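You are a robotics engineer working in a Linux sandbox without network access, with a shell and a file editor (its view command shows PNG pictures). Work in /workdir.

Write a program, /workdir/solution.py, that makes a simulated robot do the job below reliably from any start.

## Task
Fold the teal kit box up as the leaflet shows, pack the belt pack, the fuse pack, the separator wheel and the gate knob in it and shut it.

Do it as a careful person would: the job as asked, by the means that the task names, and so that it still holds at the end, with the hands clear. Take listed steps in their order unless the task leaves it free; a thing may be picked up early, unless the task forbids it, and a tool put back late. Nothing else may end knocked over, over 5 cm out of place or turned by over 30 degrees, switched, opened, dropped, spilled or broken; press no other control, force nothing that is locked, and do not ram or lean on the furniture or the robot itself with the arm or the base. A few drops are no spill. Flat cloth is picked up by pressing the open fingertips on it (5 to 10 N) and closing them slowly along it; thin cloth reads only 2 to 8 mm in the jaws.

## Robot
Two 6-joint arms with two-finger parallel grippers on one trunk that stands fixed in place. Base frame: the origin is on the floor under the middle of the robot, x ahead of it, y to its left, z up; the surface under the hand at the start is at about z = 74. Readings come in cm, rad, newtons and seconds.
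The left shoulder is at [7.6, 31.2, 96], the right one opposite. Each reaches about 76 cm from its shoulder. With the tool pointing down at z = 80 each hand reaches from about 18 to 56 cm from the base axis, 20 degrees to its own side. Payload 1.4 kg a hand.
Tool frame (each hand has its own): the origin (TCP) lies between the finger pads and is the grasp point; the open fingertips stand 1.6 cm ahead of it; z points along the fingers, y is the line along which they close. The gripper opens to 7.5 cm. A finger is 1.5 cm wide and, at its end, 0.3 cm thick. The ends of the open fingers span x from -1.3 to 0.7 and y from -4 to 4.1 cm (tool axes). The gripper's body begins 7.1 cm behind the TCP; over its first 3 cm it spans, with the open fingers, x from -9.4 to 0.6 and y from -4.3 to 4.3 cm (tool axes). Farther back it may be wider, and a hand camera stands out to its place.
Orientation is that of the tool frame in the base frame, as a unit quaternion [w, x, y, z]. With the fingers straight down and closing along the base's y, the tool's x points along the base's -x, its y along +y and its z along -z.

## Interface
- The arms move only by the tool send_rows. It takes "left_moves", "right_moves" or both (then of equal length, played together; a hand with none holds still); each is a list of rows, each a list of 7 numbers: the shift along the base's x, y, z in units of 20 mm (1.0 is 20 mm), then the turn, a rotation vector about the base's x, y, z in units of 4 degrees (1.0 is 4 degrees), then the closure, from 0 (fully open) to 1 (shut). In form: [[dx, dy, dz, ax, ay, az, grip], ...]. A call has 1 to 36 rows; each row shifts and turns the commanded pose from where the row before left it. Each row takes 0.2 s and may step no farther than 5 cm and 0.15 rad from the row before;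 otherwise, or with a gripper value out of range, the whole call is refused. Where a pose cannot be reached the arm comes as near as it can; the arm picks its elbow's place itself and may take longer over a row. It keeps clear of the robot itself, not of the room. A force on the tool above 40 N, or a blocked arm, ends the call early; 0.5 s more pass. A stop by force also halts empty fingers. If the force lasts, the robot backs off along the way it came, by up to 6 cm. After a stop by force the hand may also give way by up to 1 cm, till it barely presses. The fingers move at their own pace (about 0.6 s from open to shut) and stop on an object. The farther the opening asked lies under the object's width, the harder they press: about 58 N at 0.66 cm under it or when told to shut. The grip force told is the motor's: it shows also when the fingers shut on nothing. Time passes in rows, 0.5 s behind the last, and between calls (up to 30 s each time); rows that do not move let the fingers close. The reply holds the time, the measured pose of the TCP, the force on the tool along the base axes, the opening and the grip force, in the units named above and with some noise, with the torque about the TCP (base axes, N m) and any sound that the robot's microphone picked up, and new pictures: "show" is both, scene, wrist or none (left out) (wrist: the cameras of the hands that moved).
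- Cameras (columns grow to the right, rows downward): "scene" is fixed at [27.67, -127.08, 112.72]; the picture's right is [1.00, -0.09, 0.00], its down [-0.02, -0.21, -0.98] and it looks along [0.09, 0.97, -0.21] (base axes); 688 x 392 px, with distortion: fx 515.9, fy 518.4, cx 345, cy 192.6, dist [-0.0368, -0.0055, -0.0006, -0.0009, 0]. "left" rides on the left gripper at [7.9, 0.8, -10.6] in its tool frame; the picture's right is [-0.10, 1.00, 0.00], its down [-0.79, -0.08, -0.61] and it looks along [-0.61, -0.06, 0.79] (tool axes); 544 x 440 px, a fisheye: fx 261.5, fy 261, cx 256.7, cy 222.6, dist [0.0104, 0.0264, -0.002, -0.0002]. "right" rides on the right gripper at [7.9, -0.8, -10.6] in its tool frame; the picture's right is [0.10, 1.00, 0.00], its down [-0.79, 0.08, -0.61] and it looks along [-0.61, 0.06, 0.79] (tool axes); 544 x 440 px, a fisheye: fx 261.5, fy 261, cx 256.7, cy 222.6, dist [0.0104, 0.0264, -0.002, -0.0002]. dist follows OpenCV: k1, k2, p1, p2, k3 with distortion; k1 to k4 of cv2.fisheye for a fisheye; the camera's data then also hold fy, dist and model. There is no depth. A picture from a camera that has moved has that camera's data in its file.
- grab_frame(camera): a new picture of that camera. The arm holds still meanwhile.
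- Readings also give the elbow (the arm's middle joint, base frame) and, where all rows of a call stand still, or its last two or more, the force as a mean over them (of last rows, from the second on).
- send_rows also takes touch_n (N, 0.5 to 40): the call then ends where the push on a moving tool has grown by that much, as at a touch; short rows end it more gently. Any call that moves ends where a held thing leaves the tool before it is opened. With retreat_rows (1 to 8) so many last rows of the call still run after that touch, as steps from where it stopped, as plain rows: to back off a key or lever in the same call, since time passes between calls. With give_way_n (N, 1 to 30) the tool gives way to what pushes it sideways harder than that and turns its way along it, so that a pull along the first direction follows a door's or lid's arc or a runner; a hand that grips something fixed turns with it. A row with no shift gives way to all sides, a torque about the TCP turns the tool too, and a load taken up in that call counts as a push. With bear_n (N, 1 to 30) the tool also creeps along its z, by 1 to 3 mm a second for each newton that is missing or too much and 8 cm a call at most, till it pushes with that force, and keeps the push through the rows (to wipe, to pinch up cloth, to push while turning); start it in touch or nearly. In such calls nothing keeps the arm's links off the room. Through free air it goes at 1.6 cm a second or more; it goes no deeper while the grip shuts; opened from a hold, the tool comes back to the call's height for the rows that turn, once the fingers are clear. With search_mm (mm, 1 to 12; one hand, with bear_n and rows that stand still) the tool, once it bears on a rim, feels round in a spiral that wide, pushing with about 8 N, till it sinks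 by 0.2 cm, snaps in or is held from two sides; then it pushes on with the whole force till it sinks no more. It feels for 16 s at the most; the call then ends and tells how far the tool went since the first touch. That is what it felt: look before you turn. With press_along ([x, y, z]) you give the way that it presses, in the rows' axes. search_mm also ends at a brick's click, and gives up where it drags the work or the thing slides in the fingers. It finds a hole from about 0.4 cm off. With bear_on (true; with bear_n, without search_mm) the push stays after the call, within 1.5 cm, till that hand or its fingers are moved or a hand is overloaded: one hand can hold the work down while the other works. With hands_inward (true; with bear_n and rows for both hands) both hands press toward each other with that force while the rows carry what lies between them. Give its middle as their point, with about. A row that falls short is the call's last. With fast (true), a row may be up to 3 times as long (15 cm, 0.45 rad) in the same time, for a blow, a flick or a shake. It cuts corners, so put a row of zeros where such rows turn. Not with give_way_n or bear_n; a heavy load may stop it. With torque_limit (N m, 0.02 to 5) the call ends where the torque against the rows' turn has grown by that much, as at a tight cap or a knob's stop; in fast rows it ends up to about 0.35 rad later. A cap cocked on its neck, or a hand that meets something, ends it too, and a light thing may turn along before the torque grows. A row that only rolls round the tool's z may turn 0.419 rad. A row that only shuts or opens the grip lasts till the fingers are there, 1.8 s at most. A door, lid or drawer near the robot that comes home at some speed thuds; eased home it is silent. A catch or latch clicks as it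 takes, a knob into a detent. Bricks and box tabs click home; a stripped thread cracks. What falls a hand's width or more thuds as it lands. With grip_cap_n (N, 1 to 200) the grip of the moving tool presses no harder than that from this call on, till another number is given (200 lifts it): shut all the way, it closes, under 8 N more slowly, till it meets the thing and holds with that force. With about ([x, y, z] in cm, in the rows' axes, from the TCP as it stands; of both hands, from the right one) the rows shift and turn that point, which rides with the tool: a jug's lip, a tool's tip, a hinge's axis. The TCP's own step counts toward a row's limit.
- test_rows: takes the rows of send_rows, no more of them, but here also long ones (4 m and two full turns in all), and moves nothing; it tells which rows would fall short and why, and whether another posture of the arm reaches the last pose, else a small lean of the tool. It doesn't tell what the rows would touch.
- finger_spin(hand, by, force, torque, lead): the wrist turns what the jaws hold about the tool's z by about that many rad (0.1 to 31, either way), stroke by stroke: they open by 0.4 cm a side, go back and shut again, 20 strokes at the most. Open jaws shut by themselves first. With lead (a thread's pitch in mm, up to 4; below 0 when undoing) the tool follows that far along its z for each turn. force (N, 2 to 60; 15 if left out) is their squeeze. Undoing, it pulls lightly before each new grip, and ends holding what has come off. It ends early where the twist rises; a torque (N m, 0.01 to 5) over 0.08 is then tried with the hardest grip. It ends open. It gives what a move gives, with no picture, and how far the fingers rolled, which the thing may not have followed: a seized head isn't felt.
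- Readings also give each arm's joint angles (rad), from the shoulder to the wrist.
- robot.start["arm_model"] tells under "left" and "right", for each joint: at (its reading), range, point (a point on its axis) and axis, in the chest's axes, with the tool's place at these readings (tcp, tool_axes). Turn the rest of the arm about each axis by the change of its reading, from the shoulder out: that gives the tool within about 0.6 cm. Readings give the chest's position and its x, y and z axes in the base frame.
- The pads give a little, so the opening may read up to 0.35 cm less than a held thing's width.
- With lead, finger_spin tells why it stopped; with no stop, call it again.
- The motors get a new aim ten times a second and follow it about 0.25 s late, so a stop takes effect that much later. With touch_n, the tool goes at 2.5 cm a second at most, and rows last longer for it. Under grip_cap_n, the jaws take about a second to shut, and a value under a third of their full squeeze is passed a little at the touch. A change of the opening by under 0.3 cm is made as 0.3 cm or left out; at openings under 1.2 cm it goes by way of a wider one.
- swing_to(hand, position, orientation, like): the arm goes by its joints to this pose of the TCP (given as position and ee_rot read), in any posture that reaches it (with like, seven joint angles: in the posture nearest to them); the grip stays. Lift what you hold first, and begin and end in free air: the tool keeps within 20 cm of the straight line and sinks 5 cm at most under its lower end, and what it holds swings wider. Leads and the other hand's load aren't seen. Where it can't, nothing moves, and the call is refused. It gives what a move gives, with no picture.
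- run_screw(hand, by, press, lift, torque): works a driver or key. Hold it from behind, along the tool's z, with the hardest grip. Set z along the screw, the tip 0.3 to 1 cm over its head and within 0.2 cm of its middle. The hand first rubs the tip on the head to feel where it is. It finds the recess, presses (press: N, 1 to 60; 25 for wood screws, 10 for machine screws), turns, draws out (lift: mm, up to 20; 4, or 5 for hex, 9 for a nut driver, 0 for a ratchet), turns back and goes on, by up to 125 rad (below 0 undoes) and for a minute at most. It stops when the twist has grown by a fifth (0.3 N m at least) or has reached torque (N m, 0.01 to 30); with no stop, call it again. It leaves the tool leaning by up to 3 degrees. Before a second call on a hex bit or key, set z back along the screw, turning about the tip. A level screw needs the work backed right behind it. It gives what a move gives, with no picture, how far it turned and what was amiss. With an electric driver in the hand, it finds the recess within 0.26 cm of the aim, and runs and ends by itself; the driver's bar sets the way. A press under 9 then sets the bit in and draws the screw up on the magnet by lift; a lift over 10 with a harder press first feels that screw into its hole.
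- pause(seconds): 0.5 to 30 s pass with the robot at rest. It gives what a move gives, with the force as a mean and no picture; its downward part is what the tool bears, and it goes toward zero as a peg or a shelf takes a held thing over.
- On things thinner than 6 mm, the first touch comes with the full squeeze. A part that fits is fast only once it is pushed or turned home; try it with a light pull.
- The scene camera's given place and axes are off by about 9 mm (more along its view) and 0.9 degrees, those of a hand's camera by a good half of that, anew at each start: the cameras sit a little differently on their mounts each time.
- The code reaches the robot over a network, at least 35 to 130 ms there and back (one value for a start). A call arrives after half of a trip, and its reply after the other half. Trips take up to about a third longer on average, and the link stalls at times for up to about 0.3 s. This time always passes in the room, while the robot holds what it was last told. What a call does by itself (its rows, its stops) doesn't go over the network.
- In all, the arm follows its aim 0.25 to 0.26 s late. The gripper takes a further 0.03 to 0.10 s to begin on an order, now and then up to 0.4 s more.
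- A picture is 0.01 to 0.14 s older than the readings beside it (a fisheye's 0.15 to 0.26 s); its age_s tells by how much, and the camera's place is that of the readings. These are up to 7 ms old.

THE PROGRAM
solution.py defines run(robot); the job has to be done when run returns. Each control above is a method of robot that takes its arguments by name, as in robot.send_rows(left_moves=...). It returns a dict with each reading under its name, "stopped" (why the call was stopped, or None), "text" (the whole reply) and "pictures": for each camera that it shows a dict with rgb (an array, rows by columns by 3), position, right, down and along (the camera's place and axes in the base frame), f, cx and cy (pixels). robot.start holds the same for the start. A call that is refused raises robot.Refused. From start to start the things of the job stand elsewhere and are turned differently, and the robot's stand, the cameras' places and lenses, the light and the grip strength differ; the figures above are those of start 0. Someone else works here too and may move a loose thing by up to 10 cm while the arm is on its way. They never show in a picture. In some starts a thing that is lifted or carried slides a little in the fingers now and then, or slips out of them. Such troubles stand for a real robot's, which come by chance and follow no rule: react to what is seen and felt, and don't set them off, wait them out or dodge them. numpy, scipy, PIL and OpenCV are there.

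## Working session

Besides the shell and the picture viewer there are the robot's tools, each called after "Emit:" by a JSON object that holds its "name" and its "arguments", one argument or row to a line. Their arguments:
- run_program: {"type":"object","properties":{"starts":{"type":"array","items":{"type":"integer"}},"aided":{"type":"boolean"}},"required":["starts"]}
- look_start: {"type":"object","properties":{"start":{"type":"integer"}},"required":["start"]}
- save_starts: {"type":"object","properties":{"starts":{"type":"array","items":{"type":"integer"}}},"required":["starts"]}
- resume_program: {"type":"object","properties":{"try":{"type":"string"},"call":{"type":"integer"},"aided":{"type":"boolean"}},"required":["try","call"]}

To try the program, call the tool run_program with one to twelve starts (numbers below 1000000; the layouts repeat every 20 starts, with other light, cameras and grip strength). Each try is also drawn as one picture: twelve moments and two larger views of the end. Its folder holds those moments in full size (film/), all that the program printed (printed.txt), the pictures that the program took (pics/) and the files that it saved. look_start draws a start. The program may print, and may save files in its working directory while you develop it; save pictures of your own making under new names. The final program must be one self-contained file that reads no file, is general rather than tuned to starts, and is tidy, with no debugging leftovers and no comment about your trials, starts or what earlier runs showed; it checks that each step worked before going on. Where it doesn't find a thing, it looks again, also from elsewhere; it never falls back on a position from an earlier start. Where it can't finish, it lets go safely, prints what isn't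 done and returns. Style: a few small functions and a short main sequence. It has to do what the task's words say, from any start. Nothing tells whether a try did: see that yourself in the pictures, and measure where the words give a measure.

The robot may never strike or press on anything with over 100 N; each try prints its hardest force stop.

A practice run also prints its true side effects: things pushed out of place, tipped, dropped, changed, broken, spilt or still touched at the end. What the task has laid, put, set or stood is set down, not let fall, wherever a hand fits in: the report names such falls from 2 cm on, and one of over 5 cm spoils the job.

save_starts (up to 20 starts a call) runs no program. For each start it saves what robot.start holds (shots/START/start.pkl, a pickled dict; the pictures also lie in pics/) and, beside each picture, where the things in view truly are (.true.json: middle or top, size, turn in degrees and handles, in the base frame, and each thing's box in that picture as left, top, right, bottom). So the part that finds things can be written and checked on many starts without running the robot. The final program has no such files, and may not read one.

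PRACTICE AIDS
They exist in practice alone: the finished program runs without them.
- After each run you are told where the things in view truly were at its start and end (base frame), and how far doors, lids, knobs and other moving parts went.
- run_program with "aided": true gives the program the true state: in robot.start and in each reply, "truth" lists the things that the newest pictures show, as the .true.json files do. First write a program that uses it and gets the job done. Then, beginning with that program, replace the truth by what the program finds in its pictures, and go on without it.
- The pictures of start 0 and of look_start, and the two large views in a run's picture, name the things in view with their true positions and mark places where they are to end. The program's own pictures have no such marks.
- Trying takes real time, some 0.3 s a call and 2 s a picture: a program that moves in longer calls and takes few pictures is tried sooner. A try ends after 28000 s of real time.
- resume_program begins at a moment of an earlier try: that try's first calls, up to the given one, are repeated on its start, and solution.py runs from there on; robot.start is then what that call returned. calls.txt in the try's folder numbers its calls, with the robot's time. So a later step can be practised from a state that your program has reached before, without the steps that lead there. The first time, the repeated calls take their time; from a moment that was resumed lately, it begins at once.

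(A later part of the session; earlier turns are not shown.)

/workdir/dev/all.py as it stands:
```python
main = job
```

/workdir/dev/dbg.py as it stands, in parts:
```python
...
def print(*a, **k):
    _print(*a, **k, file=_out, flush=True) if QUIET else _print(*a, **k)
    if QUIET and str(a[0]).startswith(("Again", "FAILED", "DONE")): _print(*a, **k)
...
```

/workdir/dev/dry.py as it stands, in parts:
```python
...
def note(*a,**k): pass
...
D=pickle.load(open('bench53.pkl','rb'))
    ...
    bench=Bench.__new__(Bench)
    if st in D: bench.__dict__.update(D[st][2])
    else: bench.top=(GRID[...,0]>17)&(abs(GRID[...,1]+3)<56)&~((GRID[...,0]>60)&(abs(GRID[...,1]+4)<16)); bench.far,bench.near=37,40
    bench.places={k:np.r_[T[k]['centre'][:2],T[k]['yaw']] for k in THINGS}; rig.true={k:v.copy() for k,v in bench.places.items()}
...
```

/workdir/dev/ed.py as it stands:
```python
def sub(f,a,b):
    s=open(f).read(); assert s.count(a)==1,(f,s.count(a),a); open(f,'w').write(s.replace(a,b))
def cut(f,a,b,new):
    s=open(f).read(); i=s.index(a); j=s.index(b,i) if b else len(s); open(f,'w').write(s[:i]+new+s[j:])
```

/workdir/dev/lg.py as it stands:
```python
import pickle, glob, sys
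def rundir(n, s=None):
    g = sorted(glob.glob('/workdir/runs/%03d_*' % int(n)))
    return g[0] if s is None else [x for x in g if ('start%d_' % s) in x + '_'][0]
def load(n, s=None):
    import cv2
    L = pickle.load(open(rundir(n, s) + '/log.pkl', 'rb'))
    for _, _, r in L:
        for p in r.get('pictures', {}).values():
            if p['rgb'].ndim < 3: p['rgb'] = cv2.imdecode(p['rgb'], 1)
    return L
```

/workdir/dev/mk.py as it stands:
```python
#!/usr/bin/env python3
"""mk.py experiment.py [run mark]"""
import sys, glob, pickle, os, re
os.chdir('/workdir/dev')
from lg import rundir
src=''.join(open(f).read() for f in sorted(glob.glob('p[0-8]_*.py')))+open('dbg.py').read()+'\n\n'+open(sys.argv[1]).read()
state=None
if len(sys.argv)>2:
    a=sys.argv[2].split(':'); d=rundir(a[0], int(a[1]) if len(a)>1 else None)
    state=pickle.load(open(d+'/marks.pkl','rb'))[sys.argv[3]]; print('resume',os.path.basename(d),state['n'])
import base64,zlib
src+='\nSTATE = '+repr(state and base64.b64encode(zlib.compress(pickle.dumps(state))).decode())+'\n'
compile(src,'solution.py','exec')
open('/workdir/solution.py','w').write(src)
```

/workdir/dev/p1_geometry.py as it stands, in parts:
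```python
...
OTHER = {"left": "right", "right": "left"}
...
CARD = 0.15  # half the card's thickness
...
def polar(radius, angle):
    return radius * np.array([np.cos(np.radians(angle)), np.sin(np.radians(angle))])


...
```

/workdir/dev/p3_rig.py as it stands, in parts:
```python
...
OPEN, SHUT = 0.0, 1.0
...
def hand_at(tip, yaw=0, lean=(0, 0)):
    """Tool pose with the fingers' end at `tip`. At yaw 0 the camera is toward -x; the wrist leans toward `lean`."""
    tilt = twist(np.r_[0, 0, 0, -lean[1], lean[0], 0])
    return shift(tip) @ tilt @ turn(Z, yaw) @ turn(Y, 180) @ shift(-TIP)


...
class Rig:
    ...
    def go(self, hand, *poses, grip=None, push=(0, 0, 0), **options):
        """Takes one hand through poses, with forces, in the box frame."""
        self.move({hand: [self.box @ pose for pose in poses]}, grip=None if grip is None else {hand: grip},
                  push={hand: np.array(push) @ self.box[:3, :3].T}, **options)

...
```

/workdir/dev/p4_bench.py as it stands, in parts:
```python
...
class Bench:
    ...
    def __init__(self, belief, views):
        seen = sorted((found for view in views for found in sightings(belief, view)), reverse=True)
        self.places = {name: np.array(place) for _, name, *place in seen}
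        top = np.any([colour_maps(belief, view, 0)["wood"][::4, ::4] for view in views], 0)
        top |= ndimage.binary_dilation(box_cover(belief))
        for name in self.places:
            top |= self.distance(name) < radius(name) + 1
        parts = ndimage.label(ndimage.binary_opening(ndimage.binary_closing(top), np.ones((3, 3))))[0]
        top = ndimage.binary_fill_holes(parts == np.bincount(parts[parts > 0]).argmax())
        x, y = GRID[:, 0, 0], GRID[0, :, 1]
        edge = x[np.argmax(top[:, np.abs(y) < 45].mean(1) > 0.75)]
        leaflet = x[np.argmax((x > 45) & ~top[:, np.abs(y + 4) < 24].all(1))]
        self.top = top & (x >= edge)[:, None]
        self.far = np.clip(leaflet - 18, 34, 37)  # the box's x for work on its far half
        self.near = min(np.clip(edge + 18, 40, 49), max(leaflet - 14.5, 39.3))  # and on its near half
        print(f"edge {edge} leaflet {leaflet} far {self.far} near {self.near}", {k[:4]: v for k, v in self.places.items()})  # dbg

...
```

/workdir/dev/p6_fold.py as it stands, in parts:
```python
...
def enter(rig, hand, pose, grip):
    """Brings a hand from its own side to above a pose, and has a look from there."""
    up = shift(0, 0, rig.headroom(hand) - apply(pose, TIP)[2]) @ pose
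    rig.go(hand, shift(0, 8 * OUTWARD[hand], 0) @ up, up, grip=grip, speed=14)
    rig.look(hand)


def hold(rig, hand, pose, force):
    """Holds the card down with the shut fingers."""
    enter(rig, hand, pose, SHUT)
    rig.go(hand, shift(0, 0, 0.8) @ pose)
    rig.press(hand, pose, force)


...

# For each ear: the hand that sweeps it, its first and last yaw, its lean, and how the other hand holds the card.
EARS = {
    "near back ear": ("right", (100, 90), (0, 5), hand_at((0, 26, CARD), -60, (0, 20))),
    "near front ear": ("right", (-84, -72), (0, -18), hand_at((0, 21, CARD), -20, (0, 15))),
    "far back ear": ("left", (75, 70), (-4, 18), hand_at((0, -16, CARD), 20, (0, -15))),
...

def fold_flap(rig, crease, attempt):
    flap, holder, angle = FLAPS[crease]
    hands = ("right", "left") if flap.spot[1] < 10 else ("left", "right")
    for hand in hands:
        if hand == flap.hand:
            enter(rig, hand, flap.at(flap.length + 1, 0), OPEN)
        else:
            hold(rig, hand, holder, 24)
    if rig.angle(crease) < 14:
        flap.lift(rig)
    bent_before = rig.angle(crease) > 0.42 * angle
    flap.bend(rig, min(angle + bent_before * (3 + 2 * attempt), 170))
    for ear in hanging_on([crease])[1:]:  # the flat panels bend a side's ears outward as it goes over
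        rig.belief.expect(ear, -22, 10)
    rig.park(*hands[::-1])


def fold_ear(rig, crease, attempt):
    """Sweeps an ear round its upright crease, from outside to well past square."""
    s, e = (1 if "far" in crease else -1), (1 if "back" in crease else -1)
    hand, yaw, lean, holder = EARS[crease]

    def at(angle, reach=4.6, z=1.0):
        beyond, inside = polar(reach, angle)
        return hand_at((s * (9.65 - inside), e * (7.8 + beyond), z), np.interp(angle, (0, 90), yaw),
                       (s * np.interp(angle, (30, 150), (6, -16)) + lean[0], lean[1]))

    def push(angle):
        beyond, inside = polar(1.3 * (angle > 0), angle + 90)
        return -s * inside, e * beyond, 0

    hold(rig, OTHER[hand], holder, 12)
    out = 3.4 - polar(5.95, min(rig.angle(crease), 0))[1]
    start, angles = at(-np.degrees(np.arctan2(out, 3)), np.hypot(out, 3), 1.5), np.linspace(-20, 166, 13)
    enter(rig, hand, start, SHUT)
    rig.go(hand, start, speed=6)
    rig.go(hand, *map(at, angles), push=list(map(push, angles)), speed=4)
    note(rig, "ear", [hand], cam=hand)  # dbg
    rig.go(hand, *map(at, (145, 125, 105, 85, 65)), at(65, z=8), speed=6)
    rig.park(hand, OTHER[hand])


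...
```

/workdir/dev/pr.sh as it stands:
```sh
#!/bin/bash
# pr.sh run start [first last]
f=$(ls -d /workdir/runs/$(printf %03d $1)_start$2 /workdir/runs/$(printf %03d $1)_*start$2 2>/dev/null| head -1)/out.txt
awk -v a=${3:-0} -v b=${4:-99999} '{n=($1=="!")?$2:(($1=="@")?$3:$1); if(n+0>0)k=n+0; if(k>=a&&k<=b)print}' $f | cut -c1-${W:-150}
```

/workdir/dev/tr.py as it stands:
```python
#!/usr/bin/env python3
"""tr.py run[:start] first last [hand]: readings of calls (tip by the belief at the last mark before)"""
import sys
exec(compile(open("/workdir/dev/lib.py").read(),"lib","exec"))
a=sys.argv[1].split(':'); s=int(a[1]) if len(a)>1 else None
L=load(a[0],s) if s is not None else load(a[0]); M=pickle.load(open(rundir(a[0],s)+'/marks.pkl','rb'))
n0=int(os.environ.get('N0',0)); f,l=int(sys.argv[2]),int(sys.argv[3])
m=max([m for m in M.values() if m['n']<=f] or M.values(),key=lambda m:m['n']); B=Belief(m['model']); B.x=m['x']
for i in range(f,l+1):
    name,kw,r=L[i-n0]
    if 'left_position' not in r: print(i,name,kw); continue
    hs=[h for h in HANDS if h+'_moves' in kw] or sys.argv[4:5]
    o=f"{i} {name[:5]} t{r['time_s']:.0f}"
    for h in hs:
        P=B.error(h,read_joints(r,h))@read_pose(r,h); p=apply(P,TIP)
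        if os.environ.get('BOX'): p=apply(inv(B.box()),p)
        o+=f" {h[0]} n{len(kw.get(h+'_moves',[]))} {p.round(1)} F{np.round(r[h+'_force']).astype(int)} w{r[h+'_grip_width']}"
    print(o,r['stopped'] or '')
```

```bash
cd /workdir/dev; python3 - <<'EOF'
from ed import *
sub('p6_fold.py','("right", (100, 90), (0, 5), hand_at((0, 26, CARD), -60, (0, 20)))','("right", (95, 90), (9, -8), hand_at((1, 26, CARD), -40, (0, 20)))')
sub('p6_fold.py','("right", (-84, -72), (0, -18)','("right", (-84, -72), (4, -18)')
sub('p4_bench.py','np.clip(edge + 18, 40, 49)','np.clip(edge + 18, 42, 49)')
sub('dry.py',"    if st in D: bench.__dict__.update(D[st][2])\n","    if st in D: bench.__dict__.update(D[st][2]); bench.near=42 if bench.near==40 else bench.near\n")
EOF
python3 -c "
import pickle;D=pickle.load(open('bench53.pkl','rb'));print({k:(round(float(v[2]['far']),1),round(float(v[2]['near']),1)) for k,v in D.items()})"
for o in "-dx=-1.2 -da=5" "-dx=1.2 -da=-5"; do ./dry.py 0 $o | grep -v "raise_back\|tuck_flap\|slid" & done; wait; ./dry.py 12 -dx=1.2 -da=-5 | grep -v "raise_back\|tuck_flap\|slid\|near wing"
```

```text
{2: (37.0, 40.0), 4: (36.0, 39.5), 5: (37.0, 44.0), 10: (37.0, 40.0), 12: (37.0, 48.0), 14: (37.0, 40.0), 15: (37.0, 40.0)}
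start 0
  start bring_box:105>drag:73 rows 4 {'plate': (1.2, 3, 'aim', 'left')}
  start bring_box:105>drag:75>press:146 rows 3 {'plate': (1.2, 0, 'pose', 'left')}
  start bring_box:105>drag:79 rows 21 {'plate': (1.5, 0, 'pose', 'left')}
  far back ear fold_ear:225>enter:31 rows 21 {'elbow': (36, 16, 'left')}
  far back ear fold_ear:226 rows 6 {'elbow': (35, 0, 'left')}
  far wing fold_flap:196>enter:31 rows 10 {'lim': (1, 6, 'left', 3), 'elbow': (36, 9, 'left')}
  far wing fold_flap:198>hold:37>enter:31 rows 15 {'apart': (1.5, 14, 'aim', 88, 82)}
  far wing fold_flap:202>bend:150 rows 14 {'lim': (2, 13, 'left', 3)}
  far wing fold_flap:202>bend:154 rows 2 {'lim': (2, 0, 'left', 3)}
  far wing fold_flap:202>bend:159 rows 3 {'lim': (4, 0, 'left', 3)}
  far wing fold_flap:205>park:166 rows 25 {'apart': (2.4, 8, 'aim', 89, 82)}
  near wing fold_flap:196>enter:31 rows 16 {'apart': (0.9, 15, 'aim', 88, 82)}
  near wing fold_flap:200>lift:131 rows 4 {'apart': (1.7, 0, 'aim', 89, 82)}
  near wing fold_flap:200>lift:140 rows 6 {'apart': (1.1, 5, 'aim', 90, 82)}
  near wing fold_flap:200>lift:144 rows 8 {'apart': (1.4, 0, 'aim', 90, 82)}
  near wing fold_flap:202>bend:150 rows 14 {'apart': (1.4, 10, 'aim', 90, 82)}
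  near wing fold_flap:202>bend:168 rows 12 {'apart': (1.0, 11, 'aim', 89, 82)}
  near wing fold_flap:205>park:166 rows 18 {'apart': (0.3, 0, 'aim', 89, 82)}
  calls 457
start 0
  start bring_box:105>drag:73 rows 4 {'plate': (1.2, 3, 'aim', 'left')}
  start bring_box:105>drag:75>press:146 rows 3 {'plate': (1.2, 0, 'pose', 'left')}
  start bring_box:105>drag:79 rows 21 {'plate': (1.5, 0, 'pose', 'left')}
  near back ear fold_ear:226 rows 6 {'plate': (0.6, 5, 'aim', 'right')}
  near back ear fold_ear:227 rows 31 {'plate': (1.2, 0, 'aim', 'right')}
  far back ear fold_ear:227 rows 31 {'lim': (2, 26, 'left', 5)}
  far back ear fold_ear:229 rows 16 {'lim': (3, 0, 'left', 5)}
  far front ear fold_ear:225>enter:31 rows 23 {'lim': (4, 18, 'right', 3)}
  near wing fold_flap:200>lift:132>press:146 rows 4 {'plate': (1.6, 3, 'aim', 'right')}
  fuse pack pack:184>put_in:158 rows 5 {'plate': (1.7, 2, 'aim', 'left')}
  calls 464
start 12
  near back ear fold_ear:222>hold:37>enter:31 rows 10 {'elbow': (35, 6, 'left')}
  near back ear fold_ear:227 rows 31 {'lim': (0, 28, 'right', 3), 'elbow': (35, 22, 'right')}
  near back ear fold_ear:229 rows 16 {'lim': (3, 0, 'right', 3), 'elbow': (36, 4, 'right')}
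  near back ear fold_ear:230>park:166 rows 14 {'elbow': (37, 0, 'right')}
  near front ear fold_ear:230>park:166 rows 18 {'elbow': (37, 0, 'left')}
  far back ear fold_ear:225>enter:31 rows 21 {'elbow': (36, 16, 'left')}
  far back ear fold_ear:226 rows 6 {'elbow': (35, 0, 'left')}
  far wing fold_flap:196>enter:31 rows 10 {'lim': (1, 6, 'left', 3), 'elbow': (36, 9, 'left')}
  far wing fold_flap:198>hold:37>enter:31 rows 15 {'apart': (1.5, 14, 'aim', 88, 82)}
  far wing fold_flap:202>bend:150 rows 14 {'lim': (2, 13, 'left', 3)}
  far wing fold_flap:202>bend:154 rows 2 {'lim': (2, 0, 'left', 3)}
  far wing fold_flap:202>bend:159 rows 3 {'lim': (4, 0, 'left', 3)}
  far wing fold_flap:205>park:166 rows 25 {'apart': (2.4, 8, 'aim', 89, 82)}
  calls 466
```

```bash
cd /workdir/dev; python3 - <<'EOF'
from ed import *
cut('p6_fold.py','# For each ear','def fold_flap','''# For each ear: the hand that sweeps it, its first and last yaw and lean, and how the other hand holds the card.
EARS = {
    "near back ear": ("right", (95, 4, -8), (90, 14, -10), hand_at((1, 26, CARD), -40, (0, 20))),
    "near front ear": ("right", (-84, -2, -18), (-72, 16, -18), hand_at((0, 21, CARD), -20, (0, 15))),
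    "far back ear": ("left", (75, 0, 18), (68, -20, 18), hand_at((0, -16, CARD), 20, (0, -15))),
    "far front ear": ("right", (-88, 6, -18), (-88, -16, -18), hand_at((0, 21, CARD), -20, (0, 15))),
}


''')
sub('p6_fold.py','hand, yaw, lean, holder = EARS','hand, first, last, holder = EARS')
sub('p6_fold.py','''        return hand_at((s * (9.65 - inside), e * (7.8 + beyond), z), np.interp(angle, (0, 90), yaw),
                       (s * np.interp(angle, (30, 150), (6, -16)) + lean[0], lean[1]))
''','''        yaw, *lean = first + np.subtract(last, first) * np.interp(angle, (30, 150), (0, 1))
        return hand_at((s * (9.65 - inside), e * (7.8 + beyond), z), yaw, lean)
''')
EOF
./dry.py 12 -dx=1.2 -da=-5 | grep "ear "| grep -v "near wing" & ./dry.py 0 -dx=-1.2 -da=5 | grep "ear "| grep -v "near wing"; wait; ./mk.py all.py
```

```text
  near back ear fold_ear:226 rows 6 {'plate': (0.8, 5, 'aim', 'right')}
  near back ear fold_ear:227 rows 31 {'plate': (1.4, 0, 'aim', 'right')}
  far back ear fold_ear:227 rows 31 {'lim': (3, 24, 'left', 5)}
  far back ear fold_ear:229 rows 16 {'lim': (4, 2, 'left', 5)}
  far front ear fold_ear:225>enter:31 rows 23 {'lim': (4, 18, 'right', 3)}
  near back ear fold_ear:222>hold:37>enter:31 rows 10 {'elbow': (35, 6, 'left')}
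  near back ear fold_ear:230>park:166 rows 17 {'elbow': (37, 4, 'left')}
  near front ear fold_ear:230>park:166 rows 18 {'elbow': (37, 0, 'left')}
  far back ear fold_ear:225>enter:31 rows 21 {'elbow': (36, 18, 'left')}
  far back ear fold_ear:226 rows 6 {'elbow': (37, 0, 'left')}
```

Emit:
{"name": "run_program", "arguments": {
  "starts": [2,12,8,5],
  "aided": true
}}

```text
start 2: the program ran to its end; ended at 660 s after 381 calls; force stops 0; side effects: none; picture: runs/060_start2/film.png
truly, at the start (base frame, cm): teal kit box middle [35.8, -1.5, 74.1], turned -3.0 degrees; belt pack middle [41.7, 39.2, 74.9], turned 58.0 degrees; teal kit box inside top [35.8, -1.3, 74.3], turned -3.0 degrees; fuse pack middle [33.6, 51.9, 74.8], turned 39.0 degrees; separator wheel middle [38.2, -34.1, 74.9], turned 90.0 degrees; gate knob middle [55.0, -11.4, 75.0], turned -49.0 degrees; teal kit box lid middle [37.1, 19.8, 74.1], turned to 0.0 degrees (shut 90.0, open 0.0); teal kit box lid flap middle [37.7, 29.7, 74.1], turned to 0.0 degrees (shut 90.0, open 0.0); teal kit box right lid wing middle [48.4, 19.4, 74.1], turned to 0.0 degrees (shut 90.0, open 0.0); teal kit box left lid wing middle [25.8, 20.8, 74.1], turned to 0.0 degrees (shut 90.0, open 0.0); teal kit box back wall middle [36.5, 9.4, 74.1], turned to -0.0 degrees (shut 90.0, open 0.0); teal kit box left front ear middle [22.8, -11.5, 74.1], turned to -0.0 degrees (shut 90.0, open 0.0); teal kit box left side middle [23.4, -0.8, 74.1], turned to 0.0 degrees (shut 90.0, open 0.0); teal kit box right back ear middle [48.8, 8.5, 74.1], turned to 0.0 degrees (shut 90.0, open 0.0); teal kit box left back ear middle [24.1, 10.0, 74.1], turned to 0.0 degrees (shut 90.0, open 0.0); teal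 kit box front wall middle [35.2, -12.4, 74.1], turned to -0.0 degrees (shut 90.0, open 0.0)
truly, at the end (base frame, cm): teal kit box middle [49.2, -11.5, 74.2], turned 12.0 degrees; belt pack middle [41.7, 39.2, 74.9], turned 58.0 degrees; teal kit box inside top [49.2, -11.4, 74.3], turned 12.0 degrees; fuse pack middle [37.5, 52.7, 74.8], turned 40.0 degrees; separator wheel middle [38.3, -35.9, 74.9], turned 88.0 degrees; gate knob middle [52.2, -36.9, 75.0], turned -78.0 degrees; teal kit box left front ear middle [41.3, -24.2, 76.9], turned to -11.2 degrees (shut 90.0, open 0.0); teal kit box lid flap middle [42.7, 19.0, 74.2], turned to 0.2 degrees (shut 90.0, open 0.0); teal kit box left side middle [39.6, -13.6, 76.9], turned to 86.5 degrees (shut 90.0, open 0.0); teal kit box inner wall middle [52.8, -28.2, 74.2], turned to 0.1 degrees (shut 90.0, open 0.0); teal kit box wall top middle [52.1, -25.3, 74.2], turned to -0.0 degrees (shut 90.0, open 0.0); teal kit box front wall middle [51.5, -22.2, 74.2], turned to 0.5 degrees (shut 90.0, open 0.0); teal kit box lid middle [44.8, 9.3, 74.1], turned to 0.6 degrees (shut 90.0, open 0.0); teal kit box left lid wing middle [33.6, 7.3, 74.2], turned to 0.2 degrees (shut 90.0, open 0.0); teal kit box right front ear middle [61.7, -19.8, 76.8], turned to -12.1 degrees (shut 90.0, open 0.0); teal kit box left back ear middle [37.4, -3.1, 77.0], turned to 1.2 degrees (shut 90.0, open 0.0)
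truly, parts that move: teal kit box lid turns from 90 (shut) to 0 (open) degrees: 0 at the start, -0.1 to 1 on the way, 0.6 at the end; teal kit box lid flap turns from 90 (shut) to 0 (open) degrees: 0 at the start, 0 to 0.2 on the way, 0.2 at the end; teal kit box right lid wing turns from 90 (shut) to 0 (open) degrees: 0 at the start, 0 to 0.2 on the way, 0.2 at the end; teal kit box left lid wing turns from 90 (shut) to 0 (open) degrees: 0 at the start, 0 to 0.2 on the way, 0.2 at the end; teal kit box back wall turns from 90 (shut) to 0 (open) degrees: -0 at the start, -1.4 to 0.1 on the way, -0.8 at the end; teal kit box left front ear turns from 90 (shut) to 0 (open) degrees: -0 at the start, -25.7 to -0 on the way, -11.2 at the end; teal kit box left side turns from 90 (shut) to 0 (open) degrees: 0 at the start, 0 to 145.6 on the way, 86.5 at the end; teal kit box right back ear turns from 90 (shut) to 0 (open) degrees: 0 at the start, -27.9 to 0.1 on the way, -13 at the end
FAILED ['run:1572', 'job:1458', 'fold_up:1449', 'fold:1318', 'repeat:997'] Failed('the near back ear does not stay folded')

start 12: the program ran to its end; ended at 747 s after 453 calls; force stops 0; side effects: none; picture: runs/060_start12/film.png
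truly, at the start (base frame, cm): teal kit box middle [45.2, -8.7, 74.1], turned -13.0 degrees; belt pack middle [60.1, 34.1, 74.9], turned 98.0 degrees; teal kit box inside top [45.2, -8.5, 74.3], turned -13.0 degrees; fuse pack middle [40.5, 32.1, 74.8], turned 124.0 degrees; separator wheel middle [51.0, -43.0, 74.9], turned -112.0 degrees; gate knob middle [56.8, -30.3, 75.0], turned -96.0 degrees; teal kit box left back ear middle [35.6, 4.6, 74.1], turned to 0.0 degrees (shut 90.0, open 0.0); teal kit box left front ear middle [30.7, -16.3, 74.1], turned to -0.0 degrees (shut 90.0, open 0.0); teal kit box left side middle [33.1, -5.8, 74.1], turned to 0.0 degrees (shut 90.0, open 0.0); teal kit box left lid wing middle [39.2, 15.0, 74.1], turned to 0.0 degrees (shut 90.0, open 0.0); teal kit box front wall middle [42.7, -19.3, 74.1], turned to -0.0 degrees (shut 90.0, open 0.0); teal kit box wall top middle [42.0, -22.3, 74.1], turned to -0.0 degrees (shut 90.0, open 0.0); teal kit box inner wall middle [41.3, -25.3, 74.1], turned to -0.0 degrees (shut 90.0, open 0.0); teal kit box back wall middle [47.7, 1.9, 74.1], turned to -0.0 degrees (shut 90.0, open 0.0); teal kit box lid middle [50.1, 12.1, 74.1], turned to 0.0 degrees (shut 90.0, open 0.0); teal kit box right front ear middle [54.8, -22.0, 74.1], turned to -0.0 degrees (shut 90.0, open 0.0)
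truly, at the end (base frame, cm): teal kit box middle [54.6, -11.8, 74.2], turned 12.0 degrees; belt pack middle [51.5, 38.0, 74.9], turned 103.0 degrees; teal kit box inside top [54.6, -11.6, 74.3], turned 12.0 degrees; fuse pack middle [40.5, 36.2, 74.8], turned 131.0 degrees; separator wheel middle [51.0, -43.0, 74.9], turned -112.0 degrees; gate knob middle [47.2, -37.5, 75.0], turned -105.0 degrees; teal kit box left front ear middle [46.6, -24.4, 76.9], turned to -12.8 degrees (shut 90.0, open 0.0); teal kit box left side middle [45.1, -13.8, 77.0], turned to 87.3 degrees (shut 90.0, open 0.0); teal kit box lid flap middle [48.2, 18.8, 74.2], turned to 0.2 degrees (shut 90.0, open 0.0); teal kit box wall top middle [57.5, -25.5, 74.2], turned to -0.0 degrees (shut 90.0, open 0.0); teal kit box inner wall middle [58.1, -28.5, 74.2], turned to 0.1 degrees (shut 90.0, open 0.0); teal kit box front wall middle [56.9, -22.5, 74.2], turned to 0.6 degrees (shut 90.0, open 0.0); teal kit box left lid wing middle [39.1, 7.1, 74.2], turned to 0.2 degrees (shut 90.0, open 0.0); teal kit box lid middle [50.3, 9.1, 74.1], turned to 0.8 degrees (shut 90.0, open 0.0); teal kit box left back ear middle [42.9, -3.2, 77.0], turned to 1.2 degrees (shut 90.0, open 0.0); teal kit box right front ear middle [67.1, -20.1, 76.8], turned to -12.9 degrees (shut 90.0, open 0.0)
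truly, parts that move: teal kit box left back ear turns from 90 (shut) to 0 (open) degrees: 0 at the start, -27.9 to 2.1 on the way, 1.2 at the end; teal kit box left front ear turns from 90 (shut) to 0 (open) degrees: -0 at the start, -27.9 to -0 on the way, -12.8 at the end; teal kit box left side turns from 90 (shut) to 0 (open) degrees: 0 at the start, 0 to 146.8 on the way, 87.3 at the end; teal kit box left lid wing turns from 90 (shut) to 0 (open) degrees: 0 at the start, 0 to 0.2 on the way, 0.2 at the end; teal kit box front wall turns from 90 (shut) to 0 (open) degrees: -0 at the start, -0.2 to 0.6 on the way, 0.6 at the end; teal kit box wall top turns from 90 (shut) to 0 (open) degrees: -0 at the start, -0.3 to -0 on the way, -0 at the end; teal kit box inner wall turns from 90 (shut) to 0 (open) degrees: -0 at the start, -0 to 0.5 on the way, 0.1 at the end; teal kit box back wall turns from 90 (shut) to 0 (open) degrees: -0 at the start, -1.3 to 0.1 on the way, -1.1 at the end
Again: the finger slipped off the card's edge.
Again: the finger slipped off the card's edge.
FAILED ['run:1572', 'job:1458', 'fold_up:1449', 'fold:1318', 'repeat:997'] Failed('the near back ear does not stay folded')

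start 8: the program ran to its end; ended at 798 s after 491 calls; force stops 0; side effects: none; picture: runs/060_start8/film.png
truly, at the start (base frame, cm): teal kit box middle [38.4, -5.7, 74.1], turned -29.0 degrees; belt pack middle [60.4, 36.0, 74.9], turned -36.0 degrees; teal kit box inside top [38.5, -5.5, 74.3], turned -29.0 degrees; fuse pack middle [26.3, 33.5, 74.8], turned -52.0 degrees; separator wheel middle [54.7, -33.8, 74.9], turned -30.0 degrees; gate knob middle [33.2, -31.9, 75.0], turned 153.0 degrees; teal kit box left back ear middle [32.7, 9.7, 74.1], turned to 0.0 degrees (shut 90.0, open 0.0); teal kit box front wall middle [33.2, -15.3, 74.1], turned to -0.0 degrees (shut 90.0, open 0.0); teal kit box wall top middle [31.7, -18.0, 74.1], turned to -0.0 degrees (shut 90.0, open 0.0); teal kit box inner wall middle [30.2, -20.7, 74.1], turned to -0.0 degrees (shut 90.0, open 0.0); teal kit box left side middle [27.5, 0.3, 74.1], turned to 0.0 degrees (shut 90.0, open 0.0); teal kit box left lid wing middle [38.9, 18.8, 74.1], turned to 0.0 degrees (shut 90.0, open 0.0); teal kit box left front ear middle [22.4, -9.2, 74.1], turned to -0.0 degrees (shut 90.0, open 0.0); teal kit box back wall middle [43.6, 3.9, 74.1], turned to -0.0 degrees (shut 90.0, open 0.0); teal kit box lid middle [48.6, 13.0, 74.1], turned to 0.0 degrees (shut 90.0, open 0.0); teal kit box right front ear middle [44.1, -21.1, 74.1], turned to -0.0 degrees (shut 90.0, open 0.0)
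truly, at the end (base frame, cm): teal kit box middle [46.8, -12.2, 74.2], turned 10.0 degrees; belt pack middle [50.6, 37.1, 74.9], turned -33.0 degrees; teal kit box inside top [46.7, -12.1, 74.3], turned 10.0 degrees; fuse pack middle [35.3, 35.5, 74.8], turned -44.0 degrees; separator wheel middle [51.2, -37.3, 74.9], turned -52.0 degrees; gate knob middle [35.7, -37.1, 75.0], turned 143.0 degrees; teal kit box left front ear middle [38.4, -24.6, 76.9], turned to -12.1 degrees (shut 90.0, open 0.0); teal kit box lid flap middle [41.2, 18.5, 74.2], turned to 0.2 degrees (shut 90.0, open 0.0); teal kit box inner wall middle [49.8, -29.0, 74.2], turned to 0.1 degrees (shut 90.0, open 0.0); teal kit box wall top middle [49.2, -26.0, 74.2], turned to 0.0 degrees (shut 90.0, open 0.0); teal kit box left side middle [37.1, -14.0, 76.9], turned to 86.9 degrees (shut 90.0, open 0.0); teal kit box front wall middle [48.7, -23.0, 74.2], turned to 0.6 degrees (shut 90.0, open 0.0); teal kit box lid middle [43.0, 8.8, 74.1], turned to 0.7 degrees (shut 90.0, open 0.0); teal kit box left lid wing middle [31.8, 7.1, 74.2], turned to 0.2 degrees (shut 90.0, open 0.0); teal kit box right front ear middle [59.4, -20.7, 76.9], turned to -24.5 degrees (shut 90.0, open 0.0); teal kit box left back ear middle [35.3, -3.4, 77.0], turned to 1.1 degrees (shut 90.0, open 0.0)
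truly, parts that move: teal kit box left back ear turns from 90 (shut) to 0 (open) degrees: 0 at the start, -27.1 to 2 on the way, 1.1 at the end; teal kit box front wall turns from 90 (shut) to 0 (open) degrees: -0 at the start, -0 to 0.6 on the way, 0.6 at the end; teal kit box wall top turns from 90 (shut) to 0 (open) degrees: -0 at the start, -0.3 to -0 on the way, 0 at the end; teal kit box inner wall turns from 90 (shut) to 0 (open) degrees: -0 at the start, -0 to 0.4 on the way, 0.1 at the end; teal kit box left side turns from 90 (shut) to 0 (open) degrees: 0 at the start, 0 to 146 on the way, 86.9 at the end; teal kit box left lid wing turns from 90 (shut) to 0 (open) degrees: 0 at the start, 0 to 0.2 on the way, 0.2 at the end; teal kit box left front ear turns from 90 (shut) to 0 (open) degrees: -0 at the start, -27.1 to -0 on the way, -12.1 at the end; teal kit box back wall turns from 90 (shut) to 0 (open) degrees: -0 at the start, -1.2 to 0.1 on the way, -0.9 at the end
Again: the finger slipped off the card's edge.
Again: the finger slipped off the card's edge.
FAILED ['run:1572', 'job:1458', 'fold_up:1449', 'fold:1318', 'repeat:997'] Failed('the near back ear does not stay folded')

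start 5: the program ran to its end; ended at 653 s after 383 calls; force stops 0; side effects: none; picture: runs/060_start5/film.png
truly, at the start (base frame, cm): teal kit box middle [46.4, -11.5, 74.1], turned 38.0 degrees; belt pack middle [57.7, 38.9, 74.9], turned 67.0 degrees; teal kit box inside top [46.3, -11.4, 74.3], turned 38.0 degrees; fuse pack middle [62.5, 17.1, 74.8], turned 37.0 degrees; separator wheel middle [62.2, -45.1, 74.9], turned 90.0 degrees; gate knob middle [35.7, -42.0, 75.0], turned -61.0 degrees; teal kit box left lid wing middle [24.2, -1.3, 74.1], turned to 0.0 degrees (shut 90.0, open 0.0); teal kit box left side middle [36.6, -19.1, 74.1], turned to 0.0 degrees (shut 90.0, open 0.0); teal kit box lid middle [33.4, 5.4, 74.1], turned to -0.0 degrees (shut 90.0, open 0.0); teal kit box lid flap middle [27.3, 13.2, 74.1], turned to 0.0 degrees (shut 90.0, open 0.0); teal kit box left back ear middle [30.0, -10.6, 74.1], turned to 0.0 degrees (shut 90.0, open 0.0); teal kit box left front ear middle [43.2, -27.6, 74.1], turned to -0.0 degrees (shut 90.0, open 0.0); teal kit box back wall middle [39.7, -2.9, 74.1], turned to -0.0 degrees (shut 90.0, open 0.0); teal kit box right lid wing middle [42.1, 12.5, 74.1], turned to 0.0 degrees (shut 90.0, open 0.0); teal kit box front wall middle [53.1, -20.2, 74.1], turned to -0.0 degrees (shut 90.0, open 0.0); teal kit box wall top middle [55.0, -22.6, 74.1], turned to -0.0 degrees (shut 90.0, open 0.0)
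truly, at the end (base frame, cm): teal kit box middle [49.2, -12.1, 74.2], turned 10.0 degrees; belt pack middle [51.1, 37.3, 74.9], turned 66.0 degrees; teal kit box inside top [49.2, -12.0, 74.3], turned 10.0 degrees; fuse pack middle [40.7, 36.7, 74.8], turned 45.0 degrees; separator wheel middle [50.2, -45.4, 74.9], turned 73.0 degrees; gate knob middle [35.7, -42.0, 75.0], turned -61.0 degrees; teal kit box left front ear middle [40.8, -24.5, 76.8], turned to -9.1 degrees (shut 90.0, open 0.0); teal kit box lid flap middle [43.9, 18.7, 74.2], turned to 0.2 degrees (shut 90.0, open 0.0); teal kit box left side middle [39.5, -13.8, 76.9], turned to 85.7 degrees (shut 90.0, open 0.0); teal kit box inner wall middle [52.1, -29.0, 74.2], turned to 0.1 degrees (shut 90.0, open 0.0); teal kit box wall top middle [51.6, -26.0, 74.2], turned to -0.0 degrees (shut 90.0, open 0.0); teal kit box front wall middle [51.0, -22.9, 74.2], turned to 0.5 degrees (shut 90.0, open 0.0); teal kit box left lid wing middle [34.4, 7.3, 74.2], turned to 0.2 degrees (shut 90.0, open 0.0); teal kit box lid middle [45.6, 8.9, 74.1], turned to 0.8 degrees (shut 90.0, open 0.0); teal kit box left back ear middle [37.7, -3.2, 77.0], turned to 0.9 degrees (shut 90.0, open 0.0); teal kit box right front ear middle [61.4, -20.9, 76.8], turned to -14.5 degrees (shut 90.0, open 0.0)
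truly, parts that move: teal kit box left lid wing turns from 90 (shut) to 0 (open) degrees: 0 at the start, 0 to 0.2 on the way, 0.2 at the end; teal kit box left side turns from 90 (shut) to 0 (open) degrees: 0 at the start, 0 to 144.3 on the way, 85.7 at the end; teal kit box lid turns from 90 (shut) to 0 (open) degrees: -0 at the start, -0.1 to 1 on the way, 0.8 at the end; teal kit box lid flap turns from 90 (shut) to 0 (open) degrees: 0 at the start, 0 to 0.2 on the way, 0.2 at the end; teal kit box left back ear turns from 90 (shut) to 0 (open) degrees: 0 at the start, -22.1 to 2 on the way, 0.9 at the end; teal kit box left front ear turns from 90 (shut) to 0 (open) degrees: -0 at the start, -22.1 to -0 on the way, -9.1 at the end; teal kit box back wall turns from 90 (shut) to 0 (open) degrees: -0 at the start, -1.3 to 0.1 on the way, -1 at the end; teal kit box right lid wing turns from 90 (shut) to 0 (open) degrees: 0 at the start, 0 to 0.2 on the way, 0.2 at the end
FAILED ['run:1572', 'job:1458', 'fold_up:1449', 'fold:1318', 'repeat:997'] Failed('the near back ear does not stay folded')
```

```bash
cd /workdir/dev; W=170 ./pr.sh 60 2 | grep -v things | head -40; W=170 ./pr.sh 60 8 | grep  "dragged\|down\|bent\|lifted\|edge" | head -30;  W=170 ./pr.sh 60 5 | grep  "dragged" | head -4
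```

```text
edge 15.0 leaflet 60.0 far 37.0 near 42.0 {'fuse': array([32.67, 51.81, 38.66]), 'gate': array([ 53.62, -11.62,  45.  ]), 'sepa': array([ 37.  , -34.25,  90.  ]), 'belt':
 32 survey   t 42 box (34.7 -1.7 -3.7) true (35.8 -1.5 -3) |  | 167/177 213/211 248/263
@ survey 32
 87 dragged  t 122 box (36.8 -11 0.8) true (37.9 -10.8 1) |  | 264/278 237/236 276/290
 99 down       r (16.4 -1.2 -0.1) off (0 -0.2 0.3) F (4 2 11)
100 edge       r (14.8 -1 0.8) off (-0.3 0 -0.3) F (12 2 -4)
101 lifted     r (12.5 -1.1 4.4) off (-0.5 -0.1 0.1) F (12 0 5)
105 over       r (8.5 -1.2 3.7) off (0.4 -0.2 0.3) F (-3 -2 4) | fasi=110 (37.9 -10.8 1 0)
113 down 2     r (6.7 -1.3 2.1) off (0.4 -0.3 0.3) F (6 0 14) | fabaea=-26 fafrea=-26 fasi=146 (37.9 -10.8 1 0)
115 bent       r (6.7 -1.3 2.1) off (0.3 -0.3 0.3) F (3 -1 12) |  (37.9 -10.9 1 0)
122 seen     t 188 box (36.8 -11 0.6) true (37.8 -10.7 1) | fasi 87/87 fafrea -13/-13 fabaea -13/-13 | 129/129 98/106 194/204
@ far_side 123
138 dragged  t 211 box (42.1 -11.7 0.3) true (43.1 -11.4 1) |  | 288/304 261/263 293/308
153 down       l (-16.9 1.2 0) off (-0.5 0.7 0.3) F (-1 6 15)
154 edge       l (-14.7 1.2 0.6) off (0.4 0.7 -0.6) F (-8 2 -4)
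155 lifted     l (-12.7 1.5 4.2) off (0.2 1 -0.2) F (-10 4 2)
159 over       l (-9.2 0.6 3.5) off (-1.1 0.1 0) F (-8 5 2) | nesi=92 fabaea=-13 fafrea=-13 fasi=87 (43.4 -11.4 -1 0)
161 over       l (-8.8 0.7 3.5) off (-0.8 0.2 0) F (-9 5 -1) | nesi=98 (43.4 -11.4 -1 0)
163 over       l (-7.9 0.7 3.8) off (0.2 0.2 0.3) F (-8 5 1) | nesi=115 (43.4 -11.4 -1 0)
170 down 0     l (-6.1 0.6 2.5) off (0.3 0.1 0.5) F (-2 0 14) | nefrea=-21 nesi=144 nebaea=-21 (43.4 -11.4 -1 0)
172 bent       l (-6.1 0.6 2.4) off (0.3 0.1 0.4) F (-2 1 12) | nefrea=-26 nebaea=-26 (43.4 -11.4 -1 0)
179 seen     t 282 box (42.5 -11.9 -0.9) true (43.4 -11.6 -1) | nesi 86/86 nefrea -11/-11 nebaea -11/-11 fabaea -13/-16 | 108/107 189/212 379/385
@ near_side 180
191 ear        r (-9.5 2.4 1.1) off (-1 -0.9 0.1) F (5 3 -4) | nefrea=-11 nesi=87 nebaea=2 (48 -12.1 8 0)
198 seen     t 324 box (47.2 -12 8.3) true (48 -11.9 8) | nebaea 1/2 fasi 87/90 | 173/144 330/321 368/349
@ near_back_ear 199
215 dragged  t 350 box (43.3 -12 1.4) true (44.2 -11.7 2) |  | 280/291 237/253 281/367
228 ear        r (-9.6 2.4 1) off (-1.1 -0.9 0) F (4 3 -3) |  (48.9 -12 10 0)
235 seen     t 391 box (47.9 -12.1 10.4) true (48.9 -11.9 10) | fasi 87/89 | 154/142 345/309 374/332
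@ near_back_ear_ 236
252 dragged  t 416 box (43.2 -11.9 2) true (44.3 -11.6 2) |  | 282/292 238/250 274/359
264 ear        r (-9.6 2.5 1) off (-1.1 -0.8 0) F (4 2 -3) |  (49.7 -11.8 12 0)
271 seen     t 456 box (48.7 -11.9 12.3) true (49.7 -11.7 12) | fasi 86/90 | 167/149 334/279 363/303
@ near_back_ear__ 272
287 dragged  t 481 box (43.2 -11.8 2.5) true (44.3 -11.6 3) | fasi 86/87 | 280/298 237/248 279/354
301 ear        r (-9.5 2.6 0.9) off (-0.9 -0.7 -0.1) F (4 2 -2) |  (48.9 -12 11 0)
308 seen     t 523 box (47.9 -12.1 11.2) true (48.9 -11.8 11) | fasi 86/89 | 152/145 341/294 371/320
@ near_back_ear___ 309
324 dragged  t 548 box (43 -11.9 2.1) true (44.1 -11.6 2) |  | 276/288 237/250 278/363
337 ear        r (-9.5 2.5 0.8) off (-1 -0.8 -0.2) F (4 2 -2) |  (49 -11.8 11 0)
edge 20.0 leaflet 69.0 far 37.0 near 42.0 {'sepa': array([ 55.38, -33.88, 180.  ]), 'belt': array([ 61.33,  35.4 , 143.75]), 'fuse': array([ 27.  ,  33.4 , 127.87]), 'gat
 96 dragged  t 130 box (36.6 -11.3 -5.4) true (35.9 -11.1 -5) |  | 210/225 265/264 256/269
113 dragged  t 151 box (37.1 -11.8 -0.5) true (36.4 -11.7 0) |  | 254/265 254/250 267/278
127 down       r (16.5 -1.4 0) off (0.1 -0.4 0.3) F (2 0 12)
128 edge       r (14.8 -1.3 0.9) off (-0.3 -0.3 -0.3) F (9 -1 -3)
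129 lifted     r (12.4 -1.4 4.5) off (-0.5 -0.4 0.1) F (12 1 5)
145 down 6     r (6.7 -1.5 2) off (0.5 -0.5 0.4) F (4 -1 16) | fafrea=-30 fasi=148 fabaea=-30 (36.3 -11.7 -1 0)
147 bent       r (6.6 -1.5 1.8) off (0.4 -0.5 0.2) F (-1 -1 12) | fafrea=-52 fasi=153 fabaea=-52 (36.4 -11.7 -1 0)
171 dragged  t 243 box (41.7 -11.7 -0.7) true (40.9 -11.5 0) |  | 294/310 275/281 292/313
185 down       l (-16.8 1 -0.1) off (-0.4 0.5 0.2) F (1 1 12)
186 edge       l (-14.6 0.8 0.7) off (0.5 0.3 -0.4) F (-11 2 -4)
187 lifted     l (-8.3 -0.9 4.9) off (4.5 -1.4 0.6) F (0 -1 -3)
Again: the finger slipped off the card's edge.
205 down       l (-16.7 1 -0.2) off (-0.2 0.5 0.2) F (2 0 15)
206 edge       l (-14.4 0.9 0.9) off (0.6 0.4 -0.2) F (-7 0 -3)
207 lifted     l (-9.9 0.4 4.4) off (2.7 -0.1 0.1) F (-6 4 -4)
Again: the finger slipped off the card's edge.
234 down 4     l (-6.9 0.4 2) off (-0.6 -0.1 0.2) F (-6 5 15) | nebaea=-21 nesi=144 nefrea=-21 (41.3 -11.4 -2 0)
236 bent       l (-6.8 0.4 1.9) off (-0.5 -0.1 0.2) F (-3 2 13) | nebaea=-27 nefrea=-27 (41.4 -11.4 -2 0)
281 dragged  t 446 box (42.8 -11.8 0.2) true (42.1 -11.7 0) |  | 270/284 263/284 282/306
318 dragged  t 510 box (43.2 -12 1.5) true (42.4 -11.8 2) |  | 270/285 258/271 302/332
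356 dragged  t 576 box (43.5 -12 2.1) true (42.7 -11.8 2) |  | 273/283 258/270 280/366
375 dragged  t 599 box (42.3 -11.8 0.2) true (41.6 -11.6 1) |  | 270/284 262/283 279/296
412 dragged  t 663 box (43.5 -12 2.3) true (42.7 -11.7 3) |  | 268/282 253/266 286/331
431 dragged  t 687 box (42.3 -11.8 0.1) true (41.6 -11.5 0) |  | 268/284 262/281 283/296
469 dragged  t 753 box (42.8 -11.9 1.1) true (42.1 -11.7 1) |  | 269/287 262/279 284/332
 88 dragged  t 128 box (37.7 -12 2.8) true (37.6 -12.2 3) |  | 136/149 239/231 279/284
141 dragged  t 217 box (43.9 -11.4 0.3) true (43.7 -11.6 0) |  | 287/300 269/269 295/318
216 dragged  t 350 box (44.9 -11.8 0.3) true (44.6 -11.9 0) |  | 282/295 250/258 286/306
252 dragged  t 414 box (44.6 -11.6 0.5) true (44.4 -11.8 1) |  | 279/294 248/261 284/305
```

```bash
cd /workdir/dev; cat film.py | head -30; N0=0 BOX=1 ./tr.py 60:2 181 192; ls ../runs/060_start2/film | head -20
```

```text
from lib import *
import sys
# film.py run first last [cams]
n,a,b=map(int,sys.argv[1:4]); cams=sys.argv[4].split(',') if len(sys.argv)>4 else ['left','right','scene']
L=load(n, int(os.environ['S']) if 'S' in os.environ else None)
d=rundir(n, int(os.environ['S']) if 'S' in os.environ else None)
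M=pickle.load(open(d+'/marks.pkl','rb'))
n0=int(os.environ.get('N0',0))
ims=[];lab=[]
for i,(nm,k,r) in enumerate(L):
    for c,p in r.get('pictures',{}).items():
        if i==0 or not a<=i+n0<=b or c not in cams: continue
        im=p['rgb'][...,::-1]
        if c=='scene': im=cv2.resize(im[120:330,230:490],None,fx=2.09,fy=2.09,interpolation=cv2.INTER_CUBIC)
        ims.append(im); lab.append(f"{i+n0} {c}")
k=len(ims); cols=3 if k<=6 else 4
mont(ims[:12],cols,'/tmp/a.png',1.0 if k<=6 else 0.75,0.8,lab); print(lab)
181 send_ t290 l n8 [ 0.6 26.4  8.8] F[-5  1  0] w0.0 
182 pause t291 
183 grab_frame {'camera': 'left'}
184 send_ t293 l n4 [ 0.6 26.3  1.4] F[-1  0  2] w0.0 
185 send_ t294 l n4 [ 0.6 26.4  0.2] F[-5  2  9] w0.0 
186 send_ t295 l n2 [ 0.6 26.5  0.1] F[ 3 -2 12] w0.0 
187 send_ t299 r n12 [-14.1  11.    8.6] F[-3 -4  0] w0.0 
188 pause t300 
189 grab_frame {'camera': 'right'}
190 send_ t302 r n6 [-14.5  10.6   1.8] F[0 0 1] w0.0 
191 send_ t309 r n30 [-9.6  2.6  1. ] F[ 5  3 -4] w0.0 
192 grab_frame {'camera': 'right'}
00_0s.png
01_23s.png
02_63s.png
03_87s.png
04_112s.png
05_160s.png
06_208s.png
07_290s.png
08_365s.png
09_455s.png
10_626s.png
11_660s.png
```

```bash
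cd /workdir/dev; cat > e41.py <<'EOF'
def main(rig, bench):
    crease = "near back ear"
    s, e = -1, 1
    hand, first, last, holder = EARS[crease]
    def at(angle, reach=4.6, z=1.0):
        beyond, inside = polar(reach, angle)
        yaw, *lean = first + np.subtract(last, first) * np.interp(angle, (30, 150), (0, 1))
        return hand_at((s * (9.65 - inside), e * (7.8 + beyond), z), yaw, lean)
    hold(rig, OTHER[hand], holder, 12)
    start = at(-55, 5.5, 1.5)
    enter(rig, hand, start, SHUT)
    rig.go(hand, start, speed=6)
    for a in (-30, -15, 0, 15, 30):
        rig.go(hand, at(a), speed=3)
        note(rig, f"ear {a}", [hand], cam="right left scene")
    print(rig.robot.log[-1][2]["text"][-600:])
    print([t for t in rig.robot.log[-2][2]["truth"]])
EOF
./mk.py e41.py 60:2 near_side
```

```text
resume 060_start2 180
```

Emit:
{"name": "resume_program", "arguments": {
  "try": "060_start2",
  "call": 180,
  "aided": true
}}

```text
start 2: the program ran to its end; ended at 311 s after 30 calls; force stops 0; side effects: kit box lid is still touched; kit box left back ear is still touched; picture: runs/061_start2/film.png
truly, at the start (base frame, cm): teal kit box middle [35.8, -1.5, 74.1], turned -3.0 degrees; belt pack middle [41.7, 39.2, 74.9], turned 58.0 degrees; teal kit box inside top [35.8, -1.3, 74.3], turned -3.0 degrees; fuse pack middle [33.6, 51.9, 74.8], turned 39.0 degrees; separator wheel middle [38.2, -34.1, 74.9], turned 90.0 degrees; gate knob middle [55.0, -11.4, 75.0], turned -49.0 degrees; teal kit box lid middle [37.1, 19.8, 74.1], turned to 0.0 degrees (shut 90.0, open 0.0); teal kit box lid flap middle [37.7, 29.7, 74.1], turned to 0.0 degrees (shut 90.0, open 0.0); teal kit box right lid wing middle [48.4, 19.4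, 74.1], turned to 0.0 degrees (shut 90.0, open 0.0); teal kit box left lid wing middle [25.8, 20.8, 74.1], turned to 0.0 degrees (shut 90.0, open 0.0); teal kit box back wall middle [36.5, 9.4, 74.1], turned to -0.0 degrees (shut 90.0, open 0.0); teal kit box left front ear middle [22.8, -11.5, 74.1], turned to -0.0 degrees (shut 90.0, open 0.0); teal kit box left side middle [23.4, -0.8, 74.1], turned to 0.0 degrees (shut 90.0, open 0.0); teal kit box right back ear middle [48.8, 8.5, 74.1], turned to 0.0 degrees (shut 90.0, open 0.0); teal kit box left back ear middle [24.1, 10.0, 74.1], turned to 0.0 degrees (shut 90.0, open 0.0); teal kit box front wall middle [35.2, -12.4, 74.1], turned to -0.0 degrees (shut 90.0, open 0.0)
truly, at the end (base frame, cm): teal kit box middle [43.8, -11.7, 74.3], turned 0.0 degrees; teal kit box inside top [43.8, -11.5, 74.4], turned 0.0 degrees; fuse pack middle [37.5, 52.7, 74.8], turned 40.0 degrees; separator wheel middle [38.3, -35.9, 74.9], turned 88.0 degrees; gate knob middle [52.2, -36.9, 75.0], turned -78.0 degrees; teal kit box left back ear middle [35.7, -1.0, 76.7], turned to 10.5 degrees (shut 90.0, open 0.0); teal kit box lid flap middle [43.7, 19.6, 74.2], turned to 0.2 degrees (shut 90.0, open 0.0); teal kit box lid middle [43.8, 9.6, 74.1], turned to 2.1 degrees (shut 90.0, open 0.0); teal kit box back wall middle [43.8, -0.8, 74.3], turned to -2.9 degrees (shut 90.0, open 0.0); teal kit box left lid wing middle [32.4, 10.0, 74.2], turned to 0.2 degrees (shut 90.0, open 0.0); teal kit box right lid wing middle [55.1, 10.0, 74.2], turned to 0.2 degrees (shut 90.0, open 0.0); teal kit box left side middle [35.2, -11.7, 76.8], turned to 111.7 degrees (shut 90.0, open 0.0); teal kit box right back ear middle [54.3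, -1.0, 77.1], turned to -13.2 degrees (shut 90.0, open 0.0); teal kit box right side middle [53.6, -11.7, 77.0], turned to 86.9 degrees (shut 90.0, open 0.0); teal kit box left front ear middle [34.7, -22.4, 76.9], turned to -11.4 degrees (shut 90.0, open 0.0); teal kit box front wall middle [43.9, -22.6, 74.2], turned to 0.7 degrees (shut 90.0, open 0.0)
truly, parts that move: teal kit box lid turns from 90 (shut) to 0 (open) degrees: 0 at the start, -0.1 to 2.1 on the way, 2.1 at the end; teal kit box lid flap turns from 90 (shut) to 0 (open) degrees: 0 at the start, 0 to 0.2 on the way, 0.2 at the end; teal kit box right lid wing turns from 90 (shut) to 0 (open) degrees: 0 at the start, 0 to 0.2 on the way, 0.2 at the end; teal kit box left lid wing turns from 90 (shut) to 0 (open) degrees: 0 at the start, 0 to 0.2 on the way, 0.2 at the end; teal kit box back wall turns from 90 (shut) to 0 (open) degrees: -0 at the start, -2.9 to 0.1 on the way, -2.9 at the end; teal kit box left front ear turns from 90 (shut) to 0 (open) degrees: -0 at the start, -25.7 to -0 on the way, -11.4 at the end; teal kit box left side turns from 90 (shut) to 0 (open) degrees: 0 at the start, 0 to 145.6 on the way, 111.7 at the end; teal kit box right back ear turns from 90 (shut) to 0 (open) degrees: 0 at the start, -27.9 to 0.1 on the way, -13.2 at the end
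DONE
```

```bash
cd /workdir/dev; W=200 ./pr.sh 61 2 | head -5; N0=180 S=2 python3 film.py 61 200 211 right,left
```

```text
191 ear -30    r (-12 11.7 1.1) off (-0.1 -0.1 0.1) F (-5 -3 2) | nefrea=-11 nesi=86 fabaea=-13 nebaea=-6 fafrea=-13 fasi=87 (43.4 -11.6 -1 0)
195 ear -15    r (-10.9 11.9 1.2) off (-0.1 -0.3 0.2) F (-4 -5 1) | nesi=95 nebaea=-0 (43.4 -11.6 -1 0)
199 ear 0      r (-9.7 12.1 1.1) off (-0.1 -0.3 0.1) F (-5 -4 1) | nesi=100 nebaea=10 (43.4 -11.6 -1 0)
203 ear 15     r (-8.8 12.1 1.1) off (-0.3 -0.2 0.1) F (-6 -4 1) | nesi=110 (43.4 -11.6 -1 1)
207 ear 30     r (-8.4 11.8 1.2) off (-1 0 0.2) F (-8 -4 2) | ba=-3 (43.8 -11.7 0 1)
['200 right', '201 left', '204 right', '205 left', '208 right', '209 left']
```

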